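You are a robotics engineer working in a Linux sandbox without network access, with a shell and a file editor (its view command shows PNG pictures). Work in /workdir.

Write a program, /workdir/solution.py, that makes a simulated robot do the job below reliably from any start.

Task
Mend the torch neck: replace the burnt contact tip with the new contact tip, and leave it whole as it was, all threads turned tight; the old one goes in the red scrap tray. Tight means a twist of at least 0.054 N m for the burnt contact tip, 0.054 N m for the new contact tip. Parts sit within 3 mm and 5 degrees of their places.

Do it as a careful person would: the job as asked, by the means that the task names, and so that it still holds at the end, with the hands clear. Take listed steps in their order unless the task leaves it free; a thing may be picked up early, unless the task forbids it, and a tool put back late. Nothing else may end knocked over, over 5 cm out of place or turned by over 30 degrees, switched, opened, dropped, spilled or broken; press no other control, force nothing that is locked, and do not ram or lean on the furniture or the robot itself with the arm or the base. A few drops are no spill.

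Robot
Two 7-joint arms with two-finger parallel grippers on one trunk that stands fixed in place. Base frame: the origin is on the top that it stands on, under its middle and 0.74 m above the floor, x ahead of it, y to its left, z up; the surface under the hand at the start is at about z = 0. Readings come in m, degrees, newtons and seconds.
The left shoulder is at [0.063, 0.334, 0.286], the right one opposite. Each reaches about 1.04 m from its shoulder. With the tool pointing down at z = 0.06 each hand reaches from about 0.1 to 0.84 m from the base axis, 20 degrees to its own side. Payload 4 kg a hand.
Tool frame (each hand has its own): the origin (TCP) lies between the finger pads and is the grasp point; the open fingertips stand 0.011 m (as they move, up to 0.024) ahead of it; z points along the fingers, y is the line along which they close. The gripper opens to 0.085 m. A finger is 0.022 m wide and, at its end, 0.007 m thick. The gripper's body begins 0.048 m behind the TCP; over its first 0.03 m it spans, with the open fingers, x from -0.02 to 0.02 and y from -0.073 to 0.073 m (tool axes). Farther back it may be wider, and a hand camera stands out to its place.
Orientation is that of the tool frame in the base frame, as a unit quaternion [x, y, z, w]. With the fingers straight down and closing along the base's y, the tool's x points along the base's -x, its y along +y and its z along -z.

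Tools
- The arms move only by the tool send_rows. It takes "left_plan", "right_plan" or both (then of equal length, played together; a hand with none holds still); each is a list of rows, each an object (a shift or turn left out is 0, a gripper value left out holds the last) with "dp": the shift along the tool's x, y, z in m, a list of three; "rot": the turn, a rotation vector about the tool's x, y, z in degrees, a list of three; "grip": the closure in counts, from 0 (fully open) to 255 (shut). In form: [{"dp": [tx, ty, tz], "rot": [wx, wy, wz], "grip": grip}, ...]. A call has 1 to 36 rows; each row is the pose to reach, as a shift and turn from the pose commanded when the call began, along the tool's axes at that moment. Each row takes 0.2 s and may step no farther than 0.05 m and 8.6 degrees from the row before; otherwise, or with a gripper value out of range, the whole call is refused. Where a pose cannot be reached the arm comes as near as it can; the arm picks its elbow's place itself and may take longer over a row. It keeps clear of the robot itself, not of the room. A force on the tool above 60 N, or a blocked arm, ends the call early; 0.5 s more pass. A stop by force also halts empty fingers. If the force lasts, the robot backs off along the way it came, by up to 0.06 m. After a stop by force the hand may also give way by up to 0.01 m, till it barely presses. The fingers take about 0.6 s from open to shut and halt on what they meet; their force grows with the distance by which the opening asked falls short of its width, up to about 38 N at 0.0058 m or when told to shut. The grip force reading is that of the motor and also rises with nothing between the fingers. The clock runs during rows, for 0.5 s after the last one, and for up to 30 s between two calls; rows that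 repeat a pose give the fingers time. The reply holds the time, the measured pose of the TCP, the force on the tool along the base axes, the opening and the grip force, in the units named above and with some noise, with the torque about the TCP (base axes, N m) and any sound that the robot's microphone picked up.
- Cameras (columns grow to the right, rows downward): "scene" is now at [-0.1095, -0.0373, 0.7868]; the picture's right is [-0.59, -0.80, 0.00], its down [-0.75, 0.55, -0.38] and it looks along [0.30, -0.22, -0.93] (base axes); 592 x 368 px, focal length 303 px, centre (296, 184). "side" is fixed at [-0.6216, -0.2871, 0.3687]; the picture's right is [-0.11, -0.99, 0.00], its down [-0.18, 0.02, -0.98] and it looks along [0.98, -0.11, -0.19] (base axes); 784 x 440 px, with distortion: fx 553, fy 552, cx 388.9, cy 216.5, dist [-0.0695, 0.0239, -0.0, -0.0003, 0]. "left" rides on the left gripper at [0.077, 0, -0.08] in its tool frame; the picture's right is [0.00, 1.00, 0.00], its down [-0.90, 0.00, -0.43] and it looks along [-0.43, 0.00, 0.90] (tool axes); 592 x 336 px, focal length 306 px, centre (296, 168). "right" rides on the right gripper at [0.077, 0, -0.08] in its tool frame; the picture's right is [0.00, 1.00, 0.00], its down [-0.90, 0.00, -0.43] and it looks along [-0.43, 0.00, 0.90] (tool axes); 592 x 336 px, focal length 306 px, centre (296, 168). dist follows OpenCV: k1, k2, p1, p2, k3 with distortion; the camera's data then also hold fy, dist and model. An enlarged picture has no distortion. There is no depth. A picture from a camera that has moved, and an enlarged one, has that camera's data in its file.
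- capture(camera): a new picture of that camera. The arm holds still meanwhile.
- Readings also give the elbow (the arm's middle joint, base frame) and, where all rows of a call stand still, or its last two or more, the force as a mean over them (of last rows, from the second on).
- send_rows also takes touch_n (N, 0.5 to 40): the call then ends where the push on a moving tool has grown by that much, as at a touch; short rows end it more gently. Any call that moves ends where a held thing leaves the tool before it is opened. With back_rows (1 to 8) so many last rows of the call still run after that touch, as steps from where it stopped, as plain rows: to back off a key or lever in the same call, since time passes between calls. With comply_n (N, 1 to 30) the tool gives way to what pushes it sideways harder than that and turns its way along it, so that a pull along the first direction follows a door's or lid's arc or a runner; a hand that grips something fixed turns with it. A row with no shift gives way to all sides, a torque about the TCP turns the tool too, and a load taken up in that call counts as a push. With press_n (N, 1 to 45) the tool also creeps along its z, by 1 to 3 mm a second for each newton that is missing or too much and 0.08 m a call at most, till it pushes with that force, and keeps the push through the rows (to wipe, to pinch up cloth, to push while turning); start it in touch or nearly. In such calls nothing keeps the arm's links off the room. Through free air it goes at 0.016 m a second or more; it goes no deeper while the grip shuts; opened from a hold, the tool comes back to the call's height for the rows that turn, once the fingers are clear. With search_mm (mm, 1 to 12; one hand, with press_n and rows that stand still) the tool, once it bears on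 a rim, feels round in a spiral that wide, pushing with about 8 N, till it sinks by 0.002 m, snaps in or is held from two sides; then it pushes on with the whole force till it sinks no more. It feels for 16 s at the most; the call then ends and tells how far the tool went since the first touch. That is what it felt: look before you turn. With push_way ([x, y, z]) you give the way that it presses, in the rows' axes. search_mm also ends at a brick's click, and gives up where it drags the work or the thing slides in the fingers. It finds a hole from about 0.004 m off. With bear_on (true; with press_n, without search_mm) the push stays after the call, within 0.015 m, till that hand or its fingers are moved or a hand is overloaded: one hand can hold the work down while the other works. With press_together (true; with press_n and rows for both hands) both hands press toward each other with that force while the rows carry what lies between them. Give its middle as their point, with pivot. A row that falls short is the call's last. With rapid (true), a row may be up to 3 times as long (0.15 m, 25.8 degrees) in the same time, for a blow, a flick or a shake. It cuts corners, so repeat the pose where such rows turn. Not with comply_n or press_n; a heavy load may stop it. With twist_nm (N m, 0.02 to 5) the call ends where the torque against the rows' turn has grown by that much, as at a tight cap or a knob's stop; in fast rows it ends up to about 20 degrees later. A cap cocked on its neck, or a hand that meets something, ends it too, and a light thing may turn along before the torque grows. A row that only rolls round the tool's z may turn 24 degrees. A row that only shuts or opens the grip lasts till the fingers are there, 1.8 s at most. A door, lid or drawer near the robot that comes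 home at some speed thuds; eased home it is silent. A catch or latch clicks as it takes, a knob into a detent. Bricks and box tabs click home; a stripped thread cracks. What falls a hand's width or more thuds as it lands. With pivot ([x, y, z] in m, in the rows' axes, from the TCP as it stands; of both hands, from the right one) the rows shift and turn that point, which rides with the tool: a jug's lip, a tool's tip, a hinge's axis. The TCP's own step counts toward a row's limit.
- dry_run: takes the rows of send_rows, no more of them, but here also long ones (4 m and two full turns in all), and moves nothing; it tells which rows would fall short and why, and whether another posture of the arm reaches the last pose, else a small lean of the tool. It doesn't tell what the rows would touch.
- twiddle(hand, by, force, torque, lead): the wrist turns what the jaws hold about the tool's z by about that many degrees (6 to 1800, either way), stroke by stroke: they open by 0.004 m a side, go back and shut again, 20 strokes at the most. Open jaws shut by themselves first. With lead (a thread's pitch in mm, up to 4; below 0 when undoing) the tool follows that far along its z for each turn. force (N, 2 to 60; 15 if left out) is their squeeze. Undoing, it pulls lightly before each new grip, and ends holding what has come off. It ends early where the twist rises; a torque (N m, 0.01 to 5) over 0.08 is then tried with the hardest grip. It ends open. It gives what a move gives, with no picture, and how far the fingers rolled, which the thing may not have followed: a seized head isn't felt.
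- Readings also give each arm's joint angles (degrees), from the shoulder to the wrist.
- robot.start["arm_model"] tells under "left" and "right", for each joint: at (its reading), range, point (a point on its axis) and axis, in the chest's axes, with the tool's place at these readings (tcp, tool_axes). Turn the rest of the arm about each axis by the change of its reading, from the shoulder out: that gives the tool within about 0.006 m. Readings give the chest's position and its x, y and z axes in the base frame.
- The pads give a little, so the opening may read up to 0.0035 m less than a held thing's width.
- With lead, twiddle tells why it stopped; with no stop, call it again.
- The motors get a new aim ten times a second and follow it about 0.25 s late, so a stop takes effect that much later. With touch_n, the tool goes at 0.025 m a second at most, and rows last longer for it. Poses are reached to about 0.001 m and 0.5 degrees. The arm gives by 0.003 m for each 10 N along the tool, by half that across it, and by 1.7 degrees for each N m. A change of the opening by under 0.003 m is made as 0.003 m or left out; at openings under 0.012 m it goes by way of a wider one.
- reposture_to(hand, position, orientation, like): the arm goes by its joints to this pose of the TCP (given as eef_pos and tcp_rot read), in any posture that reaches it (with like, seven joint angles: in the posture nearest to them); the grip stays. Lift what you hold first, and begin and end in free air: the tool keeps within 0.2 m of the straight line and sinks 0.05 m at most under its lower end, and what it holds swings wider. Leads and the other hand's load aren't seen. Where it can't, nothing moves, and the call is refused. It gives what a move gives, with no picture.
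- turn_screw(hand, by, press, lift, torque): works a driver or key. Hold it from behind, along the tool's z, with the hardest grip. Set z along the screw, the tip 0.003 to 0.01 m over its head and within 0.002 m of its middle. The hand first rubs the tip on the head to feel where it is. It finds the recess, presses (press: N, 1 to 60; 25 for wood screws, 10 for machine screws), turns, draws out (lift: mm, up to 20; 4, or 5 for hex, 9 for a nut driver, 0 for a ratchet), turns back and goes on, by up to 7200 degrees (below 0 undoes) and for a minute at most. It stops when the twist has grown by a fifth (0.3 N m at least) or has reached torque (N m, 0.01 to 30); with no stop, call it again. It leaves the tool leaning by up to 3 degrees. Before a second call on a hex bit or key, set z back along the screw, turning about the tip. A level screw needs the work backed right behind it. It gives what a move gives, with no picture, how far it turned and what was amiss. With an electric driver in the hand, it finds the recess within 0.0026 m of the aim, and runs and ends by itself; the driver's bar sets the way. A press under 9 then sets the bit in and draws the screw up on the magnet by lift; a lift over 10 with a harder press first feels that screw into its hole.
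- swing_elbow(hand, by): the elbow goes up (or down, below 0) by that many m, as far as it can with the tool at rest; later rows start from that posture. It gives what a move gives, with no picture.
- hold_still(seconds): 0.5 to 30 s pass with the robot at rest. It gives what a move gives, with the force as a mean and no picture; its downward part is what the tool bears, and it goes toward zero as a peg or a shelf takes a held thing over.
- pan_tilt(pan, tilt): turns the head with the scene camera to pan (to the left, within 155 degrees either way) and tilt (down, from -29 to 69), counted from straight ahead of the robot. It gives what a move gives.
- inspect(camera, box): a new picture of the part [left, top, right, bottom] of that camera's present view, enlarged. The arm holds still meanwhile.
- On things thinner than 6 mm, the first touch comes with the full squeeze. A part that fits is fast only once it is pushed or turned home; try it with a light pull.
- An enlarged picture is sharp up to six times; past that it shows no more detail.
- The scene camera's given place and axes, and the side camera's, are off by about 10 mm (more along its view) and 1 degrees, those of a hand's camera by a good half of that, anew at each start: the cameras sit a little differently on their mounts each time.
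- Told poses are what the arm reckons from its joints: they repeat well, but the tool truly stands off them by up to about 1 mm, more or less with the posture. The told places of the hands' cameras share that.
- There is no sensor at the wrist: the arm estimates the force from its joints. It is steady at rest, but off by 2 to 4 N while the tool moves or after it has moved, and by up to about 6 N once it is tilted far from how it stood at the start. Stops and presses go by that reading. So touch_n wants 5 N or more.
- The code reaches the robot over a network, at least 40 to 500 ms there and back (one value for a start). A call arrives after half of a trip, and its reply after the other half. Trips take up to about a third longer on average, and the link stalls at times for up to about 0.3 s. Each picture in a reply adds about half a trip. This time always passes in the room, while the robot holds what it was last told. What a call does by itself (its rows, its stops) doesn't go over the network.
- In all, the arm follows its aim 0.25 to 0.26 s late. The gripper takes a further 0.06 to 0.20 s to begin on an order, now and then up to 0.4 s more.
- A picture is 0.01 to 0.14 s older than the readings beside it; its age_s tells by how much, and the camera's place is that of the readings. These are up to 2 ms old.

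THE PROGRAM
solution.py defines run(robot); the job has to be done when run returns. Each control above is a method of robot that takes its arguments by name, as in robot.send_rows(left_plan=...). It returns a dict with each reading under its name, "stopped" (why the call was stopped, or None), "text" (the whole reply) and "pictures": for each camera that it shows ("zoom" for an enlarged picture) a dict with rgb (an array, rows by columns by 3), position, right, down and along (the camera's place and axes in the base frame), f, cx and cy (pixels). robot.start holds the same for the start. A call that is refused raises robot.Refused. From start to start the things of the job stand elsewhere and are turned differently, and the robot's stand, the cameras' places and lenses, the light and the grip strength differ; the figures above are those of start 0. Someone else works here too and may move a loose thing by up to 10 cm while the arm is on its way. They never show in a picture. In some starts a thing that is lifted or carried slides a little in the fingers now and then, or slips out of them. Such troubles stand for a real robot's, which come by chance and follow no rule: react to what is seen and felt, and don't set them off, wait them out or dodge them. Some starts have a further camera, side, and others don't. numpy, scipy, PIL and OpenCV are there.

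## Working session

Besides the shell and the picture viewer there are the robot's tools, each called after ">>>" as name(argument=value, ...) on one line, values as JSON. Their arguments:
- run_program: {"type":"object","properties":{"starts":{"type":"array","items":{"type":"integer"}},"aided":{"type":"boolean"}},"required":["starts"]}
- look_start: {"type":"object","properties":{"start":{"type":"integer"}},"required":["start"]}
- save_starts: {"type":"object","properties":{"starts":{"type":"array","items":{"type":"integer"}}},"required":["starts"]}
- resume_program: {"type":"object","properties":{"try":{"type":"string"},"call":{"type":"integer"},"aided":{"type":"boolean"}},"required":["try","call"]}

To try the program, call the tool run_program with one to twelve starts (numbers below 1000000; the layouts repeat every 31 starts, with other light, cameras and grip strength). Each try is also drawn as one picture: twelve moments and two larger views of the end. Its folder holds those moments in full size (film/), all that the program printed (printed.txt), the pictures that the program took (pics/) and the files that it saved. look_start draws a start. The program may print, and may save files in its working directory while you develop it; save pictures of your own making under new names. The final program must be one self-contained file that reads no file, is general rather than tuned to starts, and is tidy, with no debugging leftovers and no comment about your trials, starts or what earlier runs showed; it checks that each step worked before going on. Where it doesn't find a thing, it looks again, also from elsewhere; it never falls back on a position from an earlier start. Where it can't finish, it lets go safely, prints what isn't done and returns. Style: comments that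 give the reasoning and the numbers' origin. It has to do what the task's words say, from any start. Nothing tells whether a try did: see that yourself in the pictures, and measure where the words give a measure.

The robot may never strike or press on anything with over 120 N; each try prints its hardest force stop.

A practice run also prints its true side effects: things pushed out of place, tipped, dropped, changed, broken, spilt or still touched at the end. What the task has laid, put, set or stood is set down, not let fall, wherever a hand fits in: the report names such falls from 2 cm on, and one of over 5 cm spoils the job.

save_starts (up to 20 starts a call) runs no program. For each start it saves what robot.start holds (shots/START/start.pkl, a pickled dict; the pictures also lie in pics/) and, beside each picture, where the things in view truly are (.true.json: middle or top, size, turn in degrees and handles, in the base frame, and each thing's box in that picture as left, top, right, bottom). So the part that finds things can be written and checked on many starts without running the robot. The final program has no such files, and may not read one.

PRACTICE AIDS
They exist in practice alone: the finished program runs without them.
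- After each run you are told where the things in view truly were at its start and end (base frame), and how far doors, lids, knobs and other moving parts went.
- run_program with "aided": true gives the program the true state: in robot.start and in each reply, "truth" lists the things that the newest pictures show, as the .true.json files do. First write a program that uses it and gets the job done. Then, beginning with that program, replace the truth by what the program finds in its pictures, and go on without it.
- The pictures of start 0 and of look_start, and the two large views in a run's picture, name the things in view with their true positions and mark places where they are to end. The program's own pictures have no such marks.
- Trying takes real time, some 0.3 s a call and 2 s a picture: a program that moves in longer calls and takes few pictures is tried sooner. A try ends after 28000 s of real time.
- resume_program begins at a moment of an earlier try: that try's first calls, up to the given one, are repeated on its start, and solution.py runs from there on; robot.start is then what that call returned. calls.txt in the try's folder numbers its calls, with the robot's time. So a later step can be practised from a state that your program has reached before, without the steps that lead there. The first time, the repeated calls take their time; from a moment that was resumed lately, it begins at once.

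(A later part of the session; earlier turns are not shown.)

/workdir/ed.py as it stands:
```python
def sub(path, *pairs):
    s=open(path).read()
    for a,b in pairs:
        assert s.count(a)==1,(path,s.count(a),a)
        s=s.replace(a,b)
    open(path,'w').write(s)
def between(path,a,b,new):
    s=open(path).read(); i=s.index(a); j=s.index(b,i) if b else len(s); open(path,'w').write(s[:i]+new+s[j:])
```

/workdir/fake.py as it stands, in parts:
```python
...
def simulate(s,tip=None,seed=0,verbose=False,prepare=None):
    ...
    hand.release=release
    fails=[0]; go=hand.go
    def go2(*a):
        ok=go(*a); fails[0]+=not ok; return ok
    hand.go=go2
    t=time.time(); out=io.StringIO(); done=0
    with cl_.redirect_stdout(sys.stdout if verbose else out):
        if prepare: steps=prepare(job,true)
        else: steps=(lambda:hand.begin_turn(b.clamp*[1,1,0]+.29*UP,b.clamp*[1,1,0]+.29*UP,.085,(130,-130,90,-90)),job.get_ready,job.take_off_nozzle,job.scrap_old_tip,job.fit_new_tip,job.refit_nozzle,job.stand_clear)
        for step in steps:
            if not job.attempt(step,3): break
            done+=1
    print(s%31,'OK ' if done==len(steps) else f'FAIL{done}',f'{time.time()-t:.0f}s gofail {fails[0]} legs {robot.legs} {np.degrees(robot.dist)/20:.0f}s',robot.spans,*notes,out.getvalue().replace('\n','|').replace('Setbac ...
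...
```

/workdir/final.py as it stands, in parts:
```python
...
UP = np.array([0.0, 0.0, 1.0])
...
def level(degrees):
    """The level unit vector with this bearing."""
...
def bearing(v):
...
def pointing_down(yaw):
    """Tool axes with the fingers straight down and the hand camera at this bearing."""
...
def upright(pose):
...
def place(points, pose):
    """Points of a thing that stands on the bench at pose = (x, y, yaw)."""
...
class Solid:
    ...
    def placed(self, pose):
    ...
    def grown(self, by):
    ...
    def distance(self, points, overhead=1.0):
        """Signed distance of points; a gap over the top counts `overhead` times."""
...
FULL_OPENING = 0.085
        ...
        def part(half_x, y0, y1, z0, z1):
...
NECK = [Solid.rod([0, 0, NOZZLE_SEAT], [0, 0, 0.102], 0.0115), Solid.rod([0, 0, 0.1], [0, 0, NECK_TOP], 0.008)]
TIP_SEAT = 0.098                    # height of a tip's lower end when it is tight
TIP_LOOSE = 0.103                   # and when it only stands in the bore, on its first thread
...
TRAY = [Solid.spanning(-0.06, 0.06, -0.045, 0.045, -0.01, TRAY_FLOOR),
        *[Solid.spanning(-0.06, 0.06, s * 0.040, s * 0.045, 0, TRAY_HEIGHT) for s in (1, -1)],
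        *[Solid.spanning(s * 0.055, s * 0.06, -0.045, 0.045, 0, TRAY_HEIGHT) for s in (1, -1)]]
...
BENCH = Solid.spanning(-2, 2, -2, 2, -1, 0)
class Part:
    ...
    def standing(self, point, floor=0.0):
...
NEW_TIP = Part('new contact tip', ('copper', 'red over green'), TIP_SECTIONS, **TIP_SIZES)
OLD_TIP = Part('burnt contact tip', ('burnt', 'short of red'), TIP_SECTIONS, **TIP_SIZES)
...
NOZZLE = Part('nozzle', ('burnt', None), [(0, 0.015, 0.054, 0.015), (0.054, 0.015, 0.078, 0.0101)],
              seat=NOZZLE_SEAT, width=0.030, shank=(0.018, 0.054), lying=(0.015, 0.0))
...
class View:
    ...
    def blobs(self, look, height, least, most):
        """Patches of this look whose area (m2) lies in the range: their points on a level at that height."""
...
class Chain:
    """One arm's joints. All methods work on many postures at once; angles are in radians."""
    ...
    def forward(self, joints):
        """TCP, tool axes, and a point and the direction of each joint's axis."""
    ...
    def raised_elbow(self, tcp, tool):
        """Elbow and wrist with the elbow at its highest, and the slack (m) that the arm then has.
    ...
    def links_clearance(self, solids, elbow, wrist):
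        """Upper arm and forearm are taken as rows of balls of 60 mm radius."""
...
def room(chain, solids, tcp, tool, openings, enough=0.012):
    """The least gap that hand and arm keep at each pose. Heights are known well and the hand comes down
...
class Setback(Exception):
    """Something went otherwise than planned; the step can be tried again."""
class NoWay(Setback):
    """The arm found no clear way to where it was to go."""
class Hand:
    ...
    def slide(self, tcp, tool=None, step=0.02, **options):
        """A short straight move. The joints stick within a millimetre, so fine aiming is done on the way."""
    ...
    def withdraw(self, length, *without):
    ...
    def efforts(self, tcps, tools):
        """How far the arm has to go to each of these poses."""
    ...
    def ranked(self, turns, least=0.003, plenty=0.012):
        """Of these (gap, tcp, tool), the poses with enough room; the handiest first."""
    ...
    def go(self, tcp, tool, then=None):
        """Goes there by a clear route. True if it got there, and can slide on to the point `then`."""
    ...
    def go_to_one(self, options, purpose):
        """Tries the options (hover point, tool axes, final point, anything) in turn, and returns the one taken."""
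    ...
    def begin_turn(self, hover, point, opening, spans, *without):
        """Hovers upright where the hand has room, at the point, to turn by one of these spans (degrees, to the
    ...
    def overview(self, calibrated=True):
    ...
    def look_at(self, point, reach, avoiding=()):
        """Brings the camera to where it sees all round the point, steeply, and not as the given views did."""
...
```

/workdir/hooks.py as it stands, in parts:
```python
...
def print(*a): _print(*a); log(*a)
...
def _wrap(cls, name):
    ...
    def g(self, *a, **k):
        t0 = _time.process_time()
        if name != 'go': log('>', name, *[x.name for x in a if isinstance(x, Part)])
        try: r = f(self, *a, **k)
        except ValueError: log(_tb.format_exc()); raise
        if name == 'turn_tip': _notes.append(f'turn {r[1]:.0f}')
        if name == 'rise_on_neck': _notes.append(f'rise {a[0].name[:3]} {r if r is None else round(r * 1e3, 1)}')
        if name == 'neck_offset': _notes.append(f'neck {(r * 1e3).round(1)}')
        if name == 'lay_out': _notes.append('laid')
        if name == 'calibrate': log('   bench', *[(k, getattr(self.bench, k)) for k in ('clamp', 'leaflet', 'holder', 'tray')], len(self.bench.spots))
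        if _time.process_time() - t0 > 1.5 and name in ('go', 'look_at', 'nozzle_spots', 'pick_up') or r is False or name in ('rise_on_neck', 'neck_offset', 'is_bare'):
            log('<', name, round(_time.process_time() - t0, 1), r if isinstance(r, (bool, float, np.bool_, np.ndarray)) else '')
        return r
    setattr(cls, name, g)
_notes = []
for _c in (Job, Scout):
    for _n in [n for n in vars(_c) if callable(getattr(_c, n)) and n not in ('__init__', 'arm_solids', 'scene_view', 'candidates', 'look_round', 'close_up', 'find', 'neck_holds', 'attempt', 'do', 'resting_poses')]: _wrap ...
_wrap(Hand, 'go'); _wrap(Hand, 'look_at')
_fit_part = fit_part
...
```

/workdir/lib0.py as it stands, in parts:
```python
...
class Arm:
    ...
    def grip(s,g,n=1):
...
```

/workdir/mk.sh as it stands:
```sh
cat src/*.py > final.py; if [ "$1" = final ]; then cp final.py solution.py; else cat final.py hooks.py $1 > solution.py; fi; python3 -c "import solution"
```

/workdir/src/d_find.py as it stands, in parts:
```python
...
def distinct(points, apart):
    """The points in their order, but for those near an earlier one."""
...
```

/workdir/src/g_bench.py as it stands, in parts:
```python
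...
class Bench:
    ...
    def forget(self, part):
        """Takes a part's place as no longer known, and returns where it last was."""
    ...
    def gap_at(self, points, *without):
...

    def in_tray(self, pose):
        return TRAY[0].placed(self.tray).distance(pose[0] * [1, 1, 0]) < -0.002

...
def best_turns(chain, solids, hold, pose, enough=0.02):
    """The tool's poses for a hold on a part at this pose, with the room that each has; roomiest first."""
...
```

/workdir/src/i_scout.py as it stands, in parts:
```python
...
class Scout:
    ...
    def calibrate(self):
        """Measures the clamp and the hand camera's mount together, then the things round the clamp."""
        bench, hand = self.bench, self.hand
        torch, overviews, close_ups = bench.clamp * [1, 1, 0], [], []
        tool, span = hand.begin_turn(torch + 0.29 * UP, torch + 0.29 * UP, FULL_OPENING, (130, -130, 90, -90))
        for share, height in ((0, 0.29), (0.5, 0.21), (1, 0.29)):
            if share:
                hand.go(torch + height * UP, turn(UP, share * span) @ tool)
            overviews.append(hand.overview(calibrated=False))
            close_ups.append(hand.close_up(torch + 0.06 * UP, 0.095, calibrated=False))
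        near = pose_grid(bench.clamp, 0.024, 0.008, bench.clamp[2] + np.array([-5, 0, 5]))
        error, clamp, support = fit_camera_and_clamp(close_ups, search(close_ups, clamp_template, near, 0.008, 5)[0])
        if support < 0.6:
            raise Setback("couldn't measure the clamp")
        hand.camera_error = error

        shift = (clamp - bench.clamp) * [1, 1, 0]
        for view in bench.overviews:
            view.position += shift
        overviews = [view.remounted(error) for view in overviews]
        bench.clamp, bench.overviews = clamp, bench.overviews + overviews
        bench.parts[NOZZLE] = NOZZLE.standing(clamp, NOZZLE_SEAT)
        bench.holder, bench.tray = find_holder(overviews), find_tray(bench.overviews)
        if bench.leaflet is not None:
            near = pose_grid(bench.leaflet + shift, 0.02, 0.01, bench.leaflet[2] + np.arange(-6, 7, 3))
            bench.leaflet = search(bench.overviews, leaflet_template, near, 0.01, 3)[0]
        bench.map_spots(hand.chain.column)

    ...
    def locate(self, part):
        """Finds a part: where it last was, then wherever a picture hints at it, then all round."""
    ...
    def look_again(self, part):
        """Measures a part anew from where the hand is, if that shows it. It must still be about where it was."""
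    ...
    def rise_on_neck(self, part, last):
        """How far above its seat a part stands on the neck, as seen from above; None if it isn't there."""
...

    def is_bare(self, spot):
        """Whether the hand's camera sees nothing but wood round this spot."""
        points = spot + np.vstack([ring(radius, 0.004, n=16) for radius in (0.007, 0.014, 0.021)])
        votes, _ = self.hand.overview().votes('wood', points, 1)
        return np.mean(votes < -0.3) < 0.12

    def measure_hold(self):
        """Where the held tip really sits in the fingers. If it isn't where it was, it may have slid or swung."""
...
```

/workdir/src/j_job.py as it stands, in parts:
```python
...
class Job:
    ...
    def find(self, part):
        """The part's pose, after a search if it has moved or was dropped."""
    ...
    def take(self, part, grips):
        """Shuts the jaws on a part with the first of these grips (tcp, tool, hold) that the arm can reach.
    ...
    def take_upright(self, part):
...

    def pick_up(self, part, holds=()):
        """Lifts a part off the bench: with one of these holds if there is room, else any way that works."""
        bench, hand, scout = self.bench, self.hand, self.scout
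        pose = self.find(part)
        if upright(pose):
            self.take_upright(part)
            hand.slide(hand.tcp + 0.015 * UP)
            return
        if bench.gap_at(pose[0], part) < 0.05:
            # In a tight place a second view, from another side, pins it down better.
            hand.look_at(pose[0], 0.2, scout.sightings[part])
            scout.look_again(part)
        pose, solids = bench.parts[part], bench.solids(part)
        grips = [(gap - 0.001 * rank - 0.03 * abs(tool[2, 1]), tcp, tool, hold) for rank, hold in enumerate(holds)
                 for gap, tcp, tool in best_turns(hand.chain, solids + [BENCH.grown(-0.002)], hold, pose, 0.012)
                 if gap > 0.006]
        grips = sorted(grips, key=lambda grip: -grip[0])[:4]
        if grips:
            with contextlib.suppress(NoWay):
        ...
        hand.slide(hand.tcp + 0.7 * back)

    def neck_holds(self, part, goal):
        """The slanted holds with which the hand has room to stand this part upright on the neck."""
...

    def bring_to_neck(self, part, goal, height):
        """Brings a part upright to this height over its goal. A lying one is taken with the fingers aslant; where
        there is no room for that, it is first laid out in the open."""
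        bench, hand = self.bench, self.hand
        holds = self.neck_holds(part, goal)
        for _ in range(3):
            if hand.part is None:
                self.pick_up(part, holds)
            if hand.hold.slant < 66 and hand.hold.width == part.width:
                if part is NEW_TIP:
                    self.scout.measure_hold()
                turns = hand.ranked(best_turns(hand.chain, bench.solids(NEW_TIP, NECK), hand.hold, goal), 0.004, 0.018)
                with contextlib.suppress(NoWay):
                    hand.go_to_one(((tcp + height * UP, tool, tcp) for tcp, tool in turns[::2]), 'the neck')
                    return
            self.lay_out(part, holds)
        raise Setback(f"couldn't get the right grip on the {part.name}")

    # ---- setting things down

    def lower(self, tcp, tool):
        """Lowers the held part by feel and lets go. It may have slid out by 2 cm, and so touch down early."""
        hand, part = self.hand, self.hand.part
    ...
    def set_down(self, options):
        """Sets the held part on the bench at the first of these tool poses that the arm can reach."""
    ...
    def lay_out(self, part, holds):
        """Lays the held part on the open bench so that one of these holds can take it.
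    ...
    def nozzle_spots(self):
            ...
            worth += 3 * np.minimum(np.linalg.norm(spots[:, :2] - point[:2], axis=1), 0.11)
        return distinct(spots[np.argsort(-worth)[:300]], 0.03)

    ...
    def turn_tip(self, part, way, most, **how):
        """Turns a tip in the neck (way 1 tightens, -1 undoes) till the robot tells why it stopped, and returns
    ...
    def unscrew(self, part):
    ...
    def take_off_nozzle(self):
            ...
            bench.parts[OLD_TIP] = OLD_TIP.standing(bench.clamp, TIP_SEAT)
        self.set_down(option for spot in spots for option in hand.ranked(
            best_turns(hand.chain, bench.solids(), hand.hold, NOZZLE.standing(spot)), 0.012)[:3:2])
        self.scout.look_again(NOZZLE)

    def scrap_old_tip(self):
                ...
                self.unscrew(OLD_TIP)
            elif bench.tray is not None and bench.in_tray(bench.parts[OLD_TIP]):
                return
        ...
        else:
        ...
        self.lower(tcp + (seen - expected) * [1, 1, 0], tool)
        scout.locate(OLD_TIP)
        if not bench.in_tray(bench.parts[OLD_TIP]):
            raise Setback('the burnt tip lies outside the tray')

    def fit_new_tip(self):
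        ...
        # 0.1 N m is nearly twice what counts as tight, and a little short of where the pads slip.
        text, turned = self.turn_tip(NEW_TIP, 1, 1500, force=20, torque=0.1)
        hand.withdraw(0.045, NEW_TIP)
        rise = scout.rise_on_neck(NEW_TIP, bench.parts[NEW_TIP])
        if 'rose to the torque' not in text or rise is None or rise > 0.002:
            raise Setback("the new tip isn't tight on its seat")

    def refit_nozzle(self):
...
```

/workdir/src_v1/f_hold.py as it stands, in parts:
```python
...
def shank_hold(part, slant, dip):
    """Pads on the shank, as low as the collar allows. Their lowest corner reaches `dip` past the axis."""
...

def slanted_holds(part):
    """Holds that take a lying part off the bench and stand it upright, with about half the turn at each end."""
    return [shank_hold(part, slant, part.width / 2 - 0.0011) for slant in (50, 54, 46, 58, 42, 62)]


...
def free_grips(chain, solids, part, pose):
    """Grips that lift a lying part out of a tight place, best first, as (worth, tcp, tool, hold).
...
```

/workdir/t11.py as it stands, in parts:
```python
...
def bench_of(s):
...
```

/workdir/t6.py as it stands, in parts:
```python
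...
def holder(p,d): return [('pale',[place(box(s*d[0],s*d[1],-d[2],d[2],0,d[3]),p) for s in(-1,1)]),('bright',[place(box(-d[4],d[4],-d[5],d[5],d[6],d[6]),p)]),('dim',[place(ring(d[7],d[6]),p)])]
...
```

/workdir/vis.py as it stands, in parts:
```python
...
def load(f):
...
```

View /workdir/v/a.png

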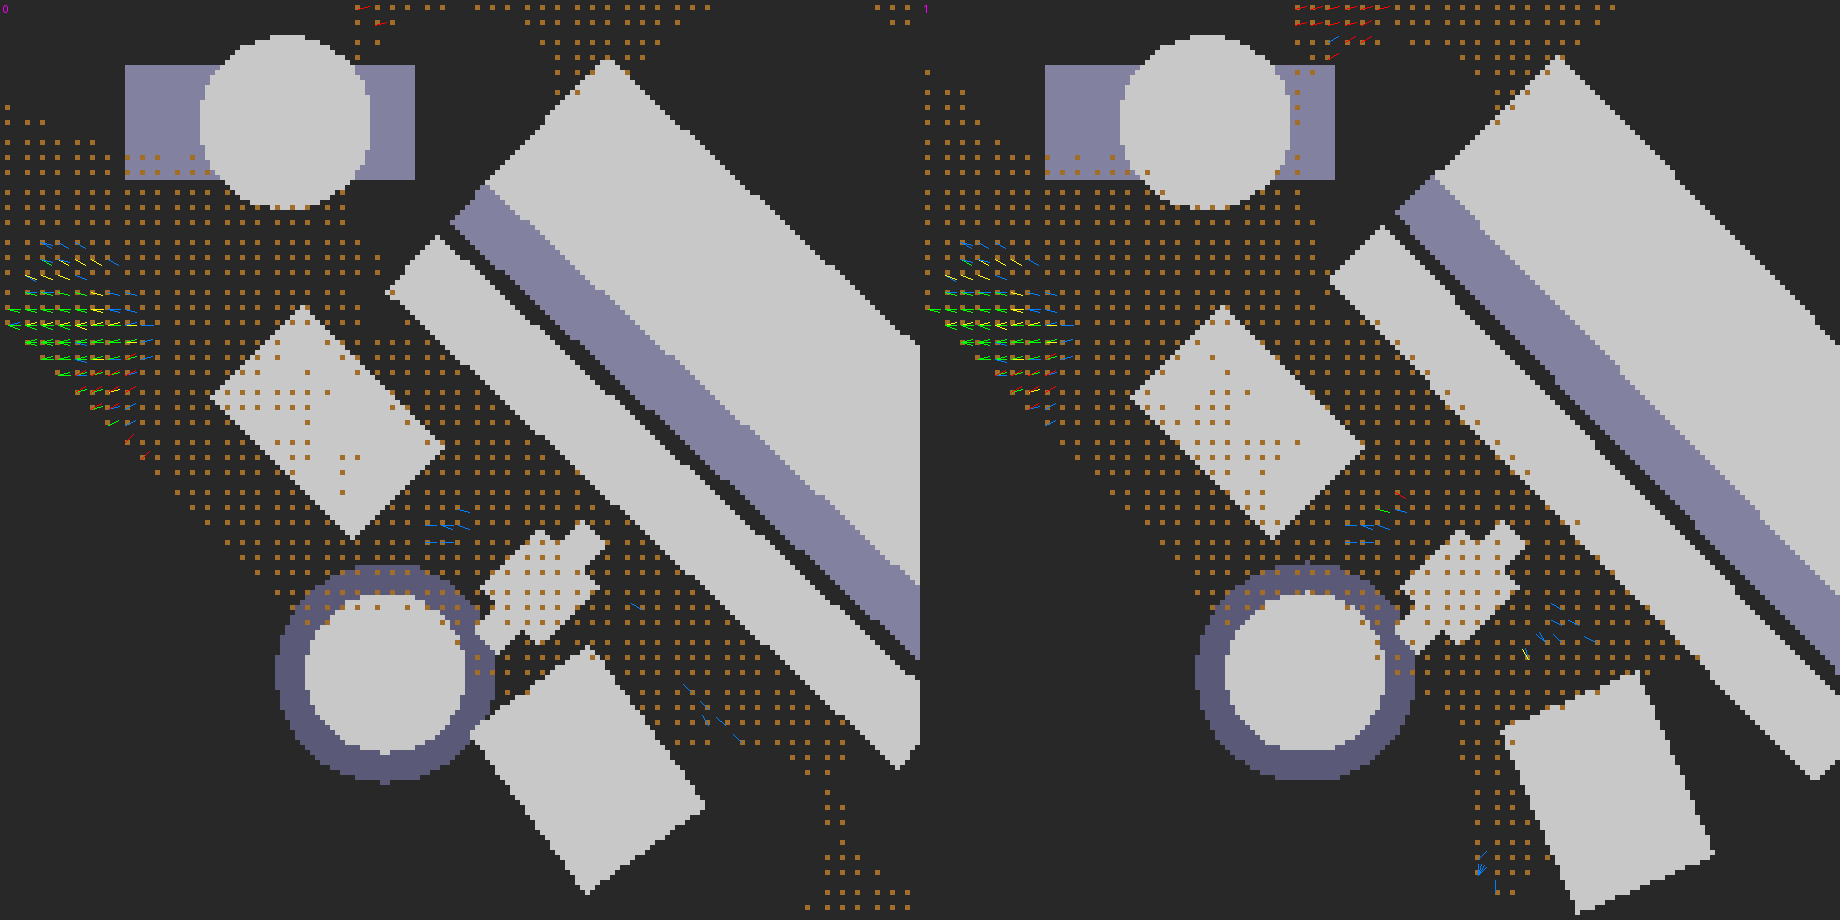

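```bash
cd /workdir && export OMP_NUM_THREADS=1 OPENBLAS_NUM_THREADS=1 && python3 - <<'E'
from ed import *
sub('src/f_hold.py',('''def slanted_holds(part):
    """Holds that take a lying part off the bench and stand it upright, with about half the turn at each end."""
    return [shank_hold(part, slant, part.width / 2 - 0.0011) for slant in (50, 54, 46, 58, 42, 62)]
''','''def slanted_holds(part, slants=(50, 54, 46, 58, 42, 62)):
    """Holds that take a lying part off the bench. These slants stand it upright with about half the turn at each end."""
    return [shank_hold(part, slant, part.width / 2 - 0.0011) for slant in slants]
'''))
between('src/j_job.py','    def pick_up(','    def neck_holds','''    def pick_up(self, part, *kinds):
        """Lifts a part off the bench: with the first kind of holds that there is room for, else any way that works."""
        bench, hand, scout = self.bench, self.hand, self.scout
        pose = self.find(part)
        if upright(pose):
            self.take_upright(part)
            hand.slide(hand.tcp + 0.015 * UP)
            return
        if bench.gap_at(pose[0], part) < 0.05:
            # In a tight place a second view, from another side, pins it down better.
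            hand.look_at(pose[0], 0.2, scout.sightings[part])
            scout.look_again(part)
        pose, solids = bench.parts[part], bench.solids(part)

        def grips():
            for holds in kinds:
                yield sorted(((gap - 0.001 * rank - 0.03 * abs(tool[2, 1]), tcp, tool, hold) for rank, hold in enumerate(holds)
                              for gap, tcp, tool in best_turns(hand.chain, solids + [BENCH.grown(-0.002)], hold, pose, 0.012)
                              if gap > 0.005), key=lambda grip: -grip[0])[:4]
            yield sorted(free_grips(hand.chain, [BENCH] + solids, part, pose),
                         key=lambda grip: 0.002 * hand.efforts([grip[1]], [grip[2]])[0] - grip[0])

        for choice in filter(None, grips()):
            with contextlib.suppress(NoWay):
                back = self.take(part, [grip[1:] for grip in choice])
                hand.slide(hand.tcp + 0.7 * back)
                return
        raise NoWay(f'found no way to grip the {part.name}')

''')
between('src/j_job.py','    def bring_to_neck(','    # ---- setting things down','''    def bring_to_neck(self, part, goal, height):
        """Brings a part upright to this height over its goal. A lying one is taken with the fingers aslant; where
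        there is no room for that, it is first laid out in the open, if need be by way of a steeper hold."""
        bench, hand = self.bench, self.hand
        kinds = self.neck_holds(part, goal), slanted_holds(part, (74, 82, 90, 98))
        for _ in range(4):
            if hand.part is None:
                self.pick_up(part, *kinds)
            if hand.hold.slant < 66 and hand.hold.width == part.width:
                if part is NEW_TIP:
                    self.scout.measure_hold()
                turns = hand.ranked(best_turns(hand.chain, bench.solids(NEW_TIP, NECK), hand.hold, goal), 0.004, 0.018)
                with contextlib.suppress(NoWay):
                    hand.go_to_one(((tcp + height * UP, tool, tcp) for tcp, tool in turns[::2]), 'the neck')
                    return
            try:
                self.lay_out(part, kinds[0])
            except NoWay:
                self.lay_out(part, kinds[1])
        raise Setback(f"couldn't get the right grip on the {part.name}")

''')
sub('src/j_job.py',("return distinct(spots[np.argsort(-worth)[:300]], 0.03)","return distinct(spots[np.argsort(-worth)], 0.025)"),
("""        self.set_down(option for spot in spots for option in hand.ranked(
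            best_turns(hand.chain, bench.solids(), hand.hold, NOZZLE.standing(spot)), 0.012)[:3:2])
""","""        self.set_down(option for least in (0.012, 0.006) for spot in spots for option in hand.ranked(
            best_turns(hand.chain, bench.solids(), hand.hold, NOZZLE.standing(spot)), least)[:3:2])
"""),
("""        scout.locate(OLD_TIP)
        if not bench.in_tray(bench.parts[OLD_TIP]):
            raise Setback('the burnt tip lies outside the tray')
""","""        if not scout.tray_holds(OLD_TIP):
            bench.forget(OLD_TIP)
            raise Setback("the burnt tip doesn't show in the tray")
"""))
sub('src/i_scout.py',('''    def is_bare(''','''    def tray_holds(self, part):
        """Whether a patch of the part's size shows against the tray's red floor."""
        self.hand.look_at(self.bench.tray * [1, 1, 0], 0.22)
        patches = self.hand.overview().blobs('not red', 0.01, 6e-5, 2.5 * part.width * part.length)
        return any(self.bench.in_tray(patch) for patch in patches)

    def is_bare('''))
sub('src/g_bench.py',('''    def in_tray(self, pose):
        return TRAY[0].placed(self.tray).distance(pose[0] * [1, 1, 0]) < -0.002''','''    def in_tray(self, point):
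        return TRAY[0].placed(self.tray).distance(point * [1, 1, 0]) < -0.002'''))
sub('src/j_job.py',("bench.in_tray(bench.parts[OLD_TIP]):","bench.in_tray(bench.parts[OLD_TIP][0]):"))
E
sh mk.sh; python3 fake.py 14 22 & python3 fake.py 15 28; wait
```

```text
14 OK  22s gofail 1 legs 46 80s [-120, 120] noz0 @0.23,-0.31 bur0 new90 @-0.09,-0.15,h15,t10 new54 noz0 
22 FAIL0 0s gofail 0 legs 0 0s []  found no room to turn the hand over the neck| found no room to turn the hand over the neck| found no room to turn the hand over the neck|
15 OK  22s gofail 2 legs 46 108s [-120, 120] noz0 @0.24,0.10 bur0 new90 @-0.10,-0.14,h15,t10 new54 noz0 
28 FAIL0 0s gofail 0 legs 0 0s []  found no room to turn the hand over the neck| found no room to turn the hand over the neck| found no room to turn the hand over the neck|
```

```bash
cd /workdir && export OMP_NUM_THREADS=1 OPENBLAS_NUM_THREADS=1 && cat > t24.py <<'E'
from t11 import *
for s in (53,):
    K,b=bench_of(s); print(s%31,b.clamp,b.leaflet,b.tray)
    tools = np.array([pointing_down(yaw) for yaw in range(0, 360, 60)])
    for h in (.29,):
        points=np.tile(b.clamp*[1,1,0]+h*UP,(6,1))
        e,w,sl=K.raised_elbow(points,tools); print(e[0],w[0],sl[0])
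        for so in b.solids():
            g=room(K,[so],points,tools,[.085],.03)
            if g.min()<.03: print(so.centre,so.half,g, K.links_clearance([so],e,w)[0])
st=pickle.load(open('shots/22/start.pkl','rb')); KR=Chain(st,'right')
print(KR.forward(np.radians([-90,8,0,97,0,75,0]))[2], KR.shoulder)
print(st['right_joint angles'],st['right_elbow'],KR.forward(np.radians(st['right_joint angles']))[2][0,3])
E
python3 t24.py
```

```text
22 [ 0.11  -0.205 90.   ] [-0.131  0.004 76.   ] [ 0.089  0.133 56.   ]
[0.081 0.105 0.641] [ 0.11  -0.205  0.6  ] 0.09287980749767322
[ 0.06  -0.33   0.276] [0.066 0.066 0.07 ] [-0.003  0.03   0.011 -0.003  0.03   0.011] 0.2032290249353504
[ 0.057 -0.359  0.494] [0.056 0.056 0.21 ] [ 0.011  0.03   0.025  0.011 -0.013  0.015] 0.06000051358290892
[[[ 0.06  -0.33   0.158]
  [ 0.055 -0.33   0.286]
  [ 0.048 -0.359  0.494]
  [ 0.055 -0.389  0.703]
  [ 0.061 -0.59   0.649]
  [ 0.061 -0.692  0.621]
  [ 0.061 -0.692  0.454]]] [ 0.06  -0.33   0.286]
[-28.9, 14.7, 14.1, 85.4, -3.6, 80.3, -136.8] [0.152, -0.3871, 0.6921] [ 0.152 -0.387  0.693]
```

```bash
cd /workdir && export OMP_NUM_THREADS=1 OPENBLAS_NUM_THREADS=1 && python3 - <<'E'
from ed import *
sub('src/i_scout.py',('''        tool, span = hand.begin_turn(torch + 0.29 * UP, torch + 0.29 * UP, FULL_OPENING, (130, -130, 90, -90))
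''','''        # A little toward its own shoulder, the open hand has more room beside the idle arm.
        foot = torch + 0.03 * level(bearing(hand.chain.shoulder - torch))
        tool, span = hand.begin_turn(foot + 0.29 * UP, foot + 0.29 * UP, FULL_OPENING, (130, -130, 90, -90, 60, -60))
'''),("hand.go(torch + height * UP,","hand.go(foot + height * UP,"))
sub('fake.py',("lambda:hand.begin_turn(b.clamp*[1,1,0]+.29*UP,b.clamp*[1,1,0]+.29*UP,.085,(130,-130,90,-90))","lambda:notes.append(hand.begin_turn(*[b.clamp*[1,1,0]+.29*UP+.03*level(bearing(K.shoulder-b.clamp))]*2,.085,(130,-130,90,-90,60,-60))[1])"))
sub('src/j_job.py',('''        text, turned = self.turn_tip(NEW_TIP, 1, 1500, force=20, torque=0.1)
        hand.withdraw(0.045, NEW_TIP)
        rise = scout.rise_on_neck(NEW_TIP, bench.parts[NEW_TIP])
        if 'rose to the torque' not in text or rise is None or rise > 0.002:
            raise Setback("the new tip isn't tight on its seat")
''','''        text, _ = self.turn_tip(NEW_TIP, 1, 1500, force=20, torque=0.1)
        hand.withdraw(0.045, NEW_TIP)
        rise = scout.rise_on_neck(NEW_TIP, bench.parts[NEW_TIP])
        if rise is None or 'rose to the torque' not in text:
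            raise Setback("the new tip didn't come tight")
        if rise > (TIP_LOOSE - TIP_SEAT) / 2:
            self.unscrew(NEW_TIP)
            raise Setback('the new tip jammed above its seat')
'''))
sub('hooks.py',('''len(self.bench.spots))
''','''len(self.bench.spots))
        if name == 'calibrate' and _spy.truth:
            T, b = _spy.truth, self.bench
            if 'leaflet' in T:
                L = T['leaflet']; true = np.array([*(np.array(L['centre']) - .0965 * level(L['yaw'] + 90))[:2], L['yaw']])
                _notes.append('leaf None' if b.leaflet is None else f'leaf {((b.leaflet - true)[:2] * 1e3).round()} {(b.leaflet[2] - true[2] + 180) % 360 - 180:.1f}')
            if 'scrap' in T: _notes.append('tray None' if b.tray is None else f"tray {((b.tray[:2] - T['scrap']['top'][:2]) * 1e3).round()}")
            _notes.append('holder None' if b.holder is None else f'holder {((b.holder[:2] - place(np.array([.16, .02, 0]), [*T["torch nozzle"]["centre"][:2], T["torch nozzle"]["yaw"]])[:2]) * 1e3).round()}')
'''))
E
sh mk.sh; python3 fake.py 14 22 & python3 fake.py 15 28; wait
```

```text
14 OK  22s gofail 1 legs 46 82s [-120, 120] 130 noz0 @0.23,-0.31 bur0 new90 @-0.09,-0.15,h15,t10 new54 noz0 
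15 OK  23s gofail 2 legs 46 108s [-120, 120] 130 noz0 @0.24,0.10 bur0 new90 @-0.10,-0.14,h15,t10 new54 noz0 
28 OK  6s gofail 0 legs 39 44s [-120, 120] 130 noz0 @0.01,-0.15 bur0 new50 noz0 
22 OK  12s gofail 0 legs 45 67s [-120, 120] 130 noz0 @0.20,-0.25 bur0 new90 @0.16,-0.08,h-15,t-0 new50 noz0 
```

>>> run_program(starts=[62,63,45,53], aided=true)

```text
start 62: the program ran to its end; ended at 662 s after 277 calls; force stops 0; side effects: none; picture: runs/028_start62/film.png
truly, at the start (base frame, m): new contact tip middle [0.113, -0.144, 0.008], turned -159.0 degrees; torch nozzle middle [0.025, -0.18, 0.103], turned -45.0 degrees; scrap top [0.205, -0.433, 0.004], turned -39.0 degrees; leaflet middle [0.355, -0.051, 0.133], turned -28.0 degrees; red scrap tray middle [0.205, -0.433, 0.013], turned -39.0 degrees
truly, at the end (base frame, m): gas diffuser middle [0.025, -0.18, 0.091], turned -45.0 degrees; new contact tip middle [0.025, -0.18, 0.119], turned 86.0 degrees; torch nozzle middle [0.025, -0.18, 0.103], turned -15.0 degrees; scrap top [0.205, -0.435, 0.004], turned -39.0 degrees; leaflet middle [0.355, -0.051, 0.133], turned -28.0 degrees; red scrap tray middle [0.205, -0.435, 0.013], turned -39.0 degrees
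![148] stopped (left hand): the held thing left the tool; the commanded pose is now the measured one
Setback: the new contact tip slipped out of the fingers
The torch neck is mended.
END 662.2 s 277 calls 0 refused; cpu 29 | leaf [-5. -4.] -2.5 tray None holder [-2. -0.] turn 1200 laid neck [ 0.3 -0.2  0. ] rise new 4.2 turn 1082 rise new 0.1 rise noz -0.4

start 63: the program ran to its end; ended at 505 s after 215 calls; force stops 0; side effects: none; picture: runs/028_start63/film.png
truly, at the start (base frame, m): new contact tip middle [0.017, -0.12, 0.008], turned -90.0 degrees; torch nozzle middle [0.11, -0.155, 0.103], turned 90.0 degrees; scrap top [0.018, 0.151, 0.004], turned 108.0 degrees
truly, at the end (base frame, m): new contact tip middle [0.11, -0.155, 0.119], turned -19.0 degrees; torch nozzle middle [0.11, -0.155, 0.103], turned 65.0 degrees; scrap top [0.018, 0.151, 0.004], turned 108.0 degrees; clamp bar middle [0.04, -0.61, 0.007], turned 88.0 degrees; star knob middle [0.04, -0.535, 0.016], turned 90.0 degrees; leaflet middle [-0.194, -0.117, 0.133], turned 100.0 degrees; red scrap tray middle [0.018, 0.151, 0.013], turned 108.0 degrees
The torch neck is mended.
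END 504.9 s 215 calls 0 refused; cpu 14 | leaf [ 5. -1.] -0.2 tray [ 1. -2.] holder [ 0. -1.] turn 1200 laid neck [-0.  -0.2  0. ] rise new 5.3 turn 1088 rise new 0.8 rise noz 0.2

start 45: the program ran to its end; ended at 669 s after 267 calls; force stops 0; side effects: none; picture: runs/028_start45/film.png
truly, at the start (base frame, m): new contact tip middle [0.052, -0.108, 0.008], turned -165.0 degrees; torch nozzle middle [0.025, -0.18, 0.103], turned -45.0 degrees; scrap top [0.181, -0.388, 0.004], turned -54.0 degrees; leaflet middle [0.278, -0.175, 0.133], turned -43.0 degrees
truly, at the end (base frame, m): new contact tip middle [0.025, -0.18, 0.119], turned 120.0 degrees; torch nozzle middle [0.025, -0.18, 0.103], turned -40.0 degrees; leaflet middle [0.278, -0.175, 0.133], turned -43.0 degrees; red scrap tray middle [0.181, -0.39, 0.013], turned -54.0 degrees
The torch neck is mended.
END 668.6 s 266 calls 1 refused; cpu 58 | leaf [-4.  0.] -0.6 tray [ 5. -9.] holder [-0.  0.] turn 1080 laid laid neck [ 0.2  1.4 -0. ] rise new 7.0 turn 1048 rise new 0.8 rise noz 0.4

start 53: the program ran to its end; ended at 619 s after 233 calls; force stops 0; side effects: none; picture: runs/028_start53/film.png
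truly, at the start (base frame, m): new contact tip middle [0.087, -0.097, 0.008], turned -11.0 degrees; torch nozzle middle [0.11, -0.205, 0.103], turned 90.0 degrees; scrap top [0.089, 0.133, 0.004], turned 56.0 degrees
truly, at the end (base frame, m): new contact tip middle [0.11, -0.205, 0.119], turned 56.0 degrees; torch nozzle middle [0.11, -0.205, 0.103], turned 75.0 degrees; scrap top [0.089, 0.133, 0.004], turned 56.0 degrees; clamp bar middle [0.04, -0.66, 0.007], turned 88.0 degrees; star knob middle [0.04, -0.585, 0.016], turned 90.0 degrees; red scrap tray middle [0.089, 0.133, 0.013], turned 56.0 degrees; leaflet middle [-0.225, 0.027, 0.133], turned 76.0 degrees
The torch neck is mended.
END 619.2 s 233 calls 0 refused; cpu 19 | leaf [  4. -20.] -5.4 tray [-8. 14.] holder [ 2. -1.] turn 1200 laid neck [ 0.1 -0.2  0. ] rise new 4.7 turn 1082 rise new 0.5 rise noz -0.2
```

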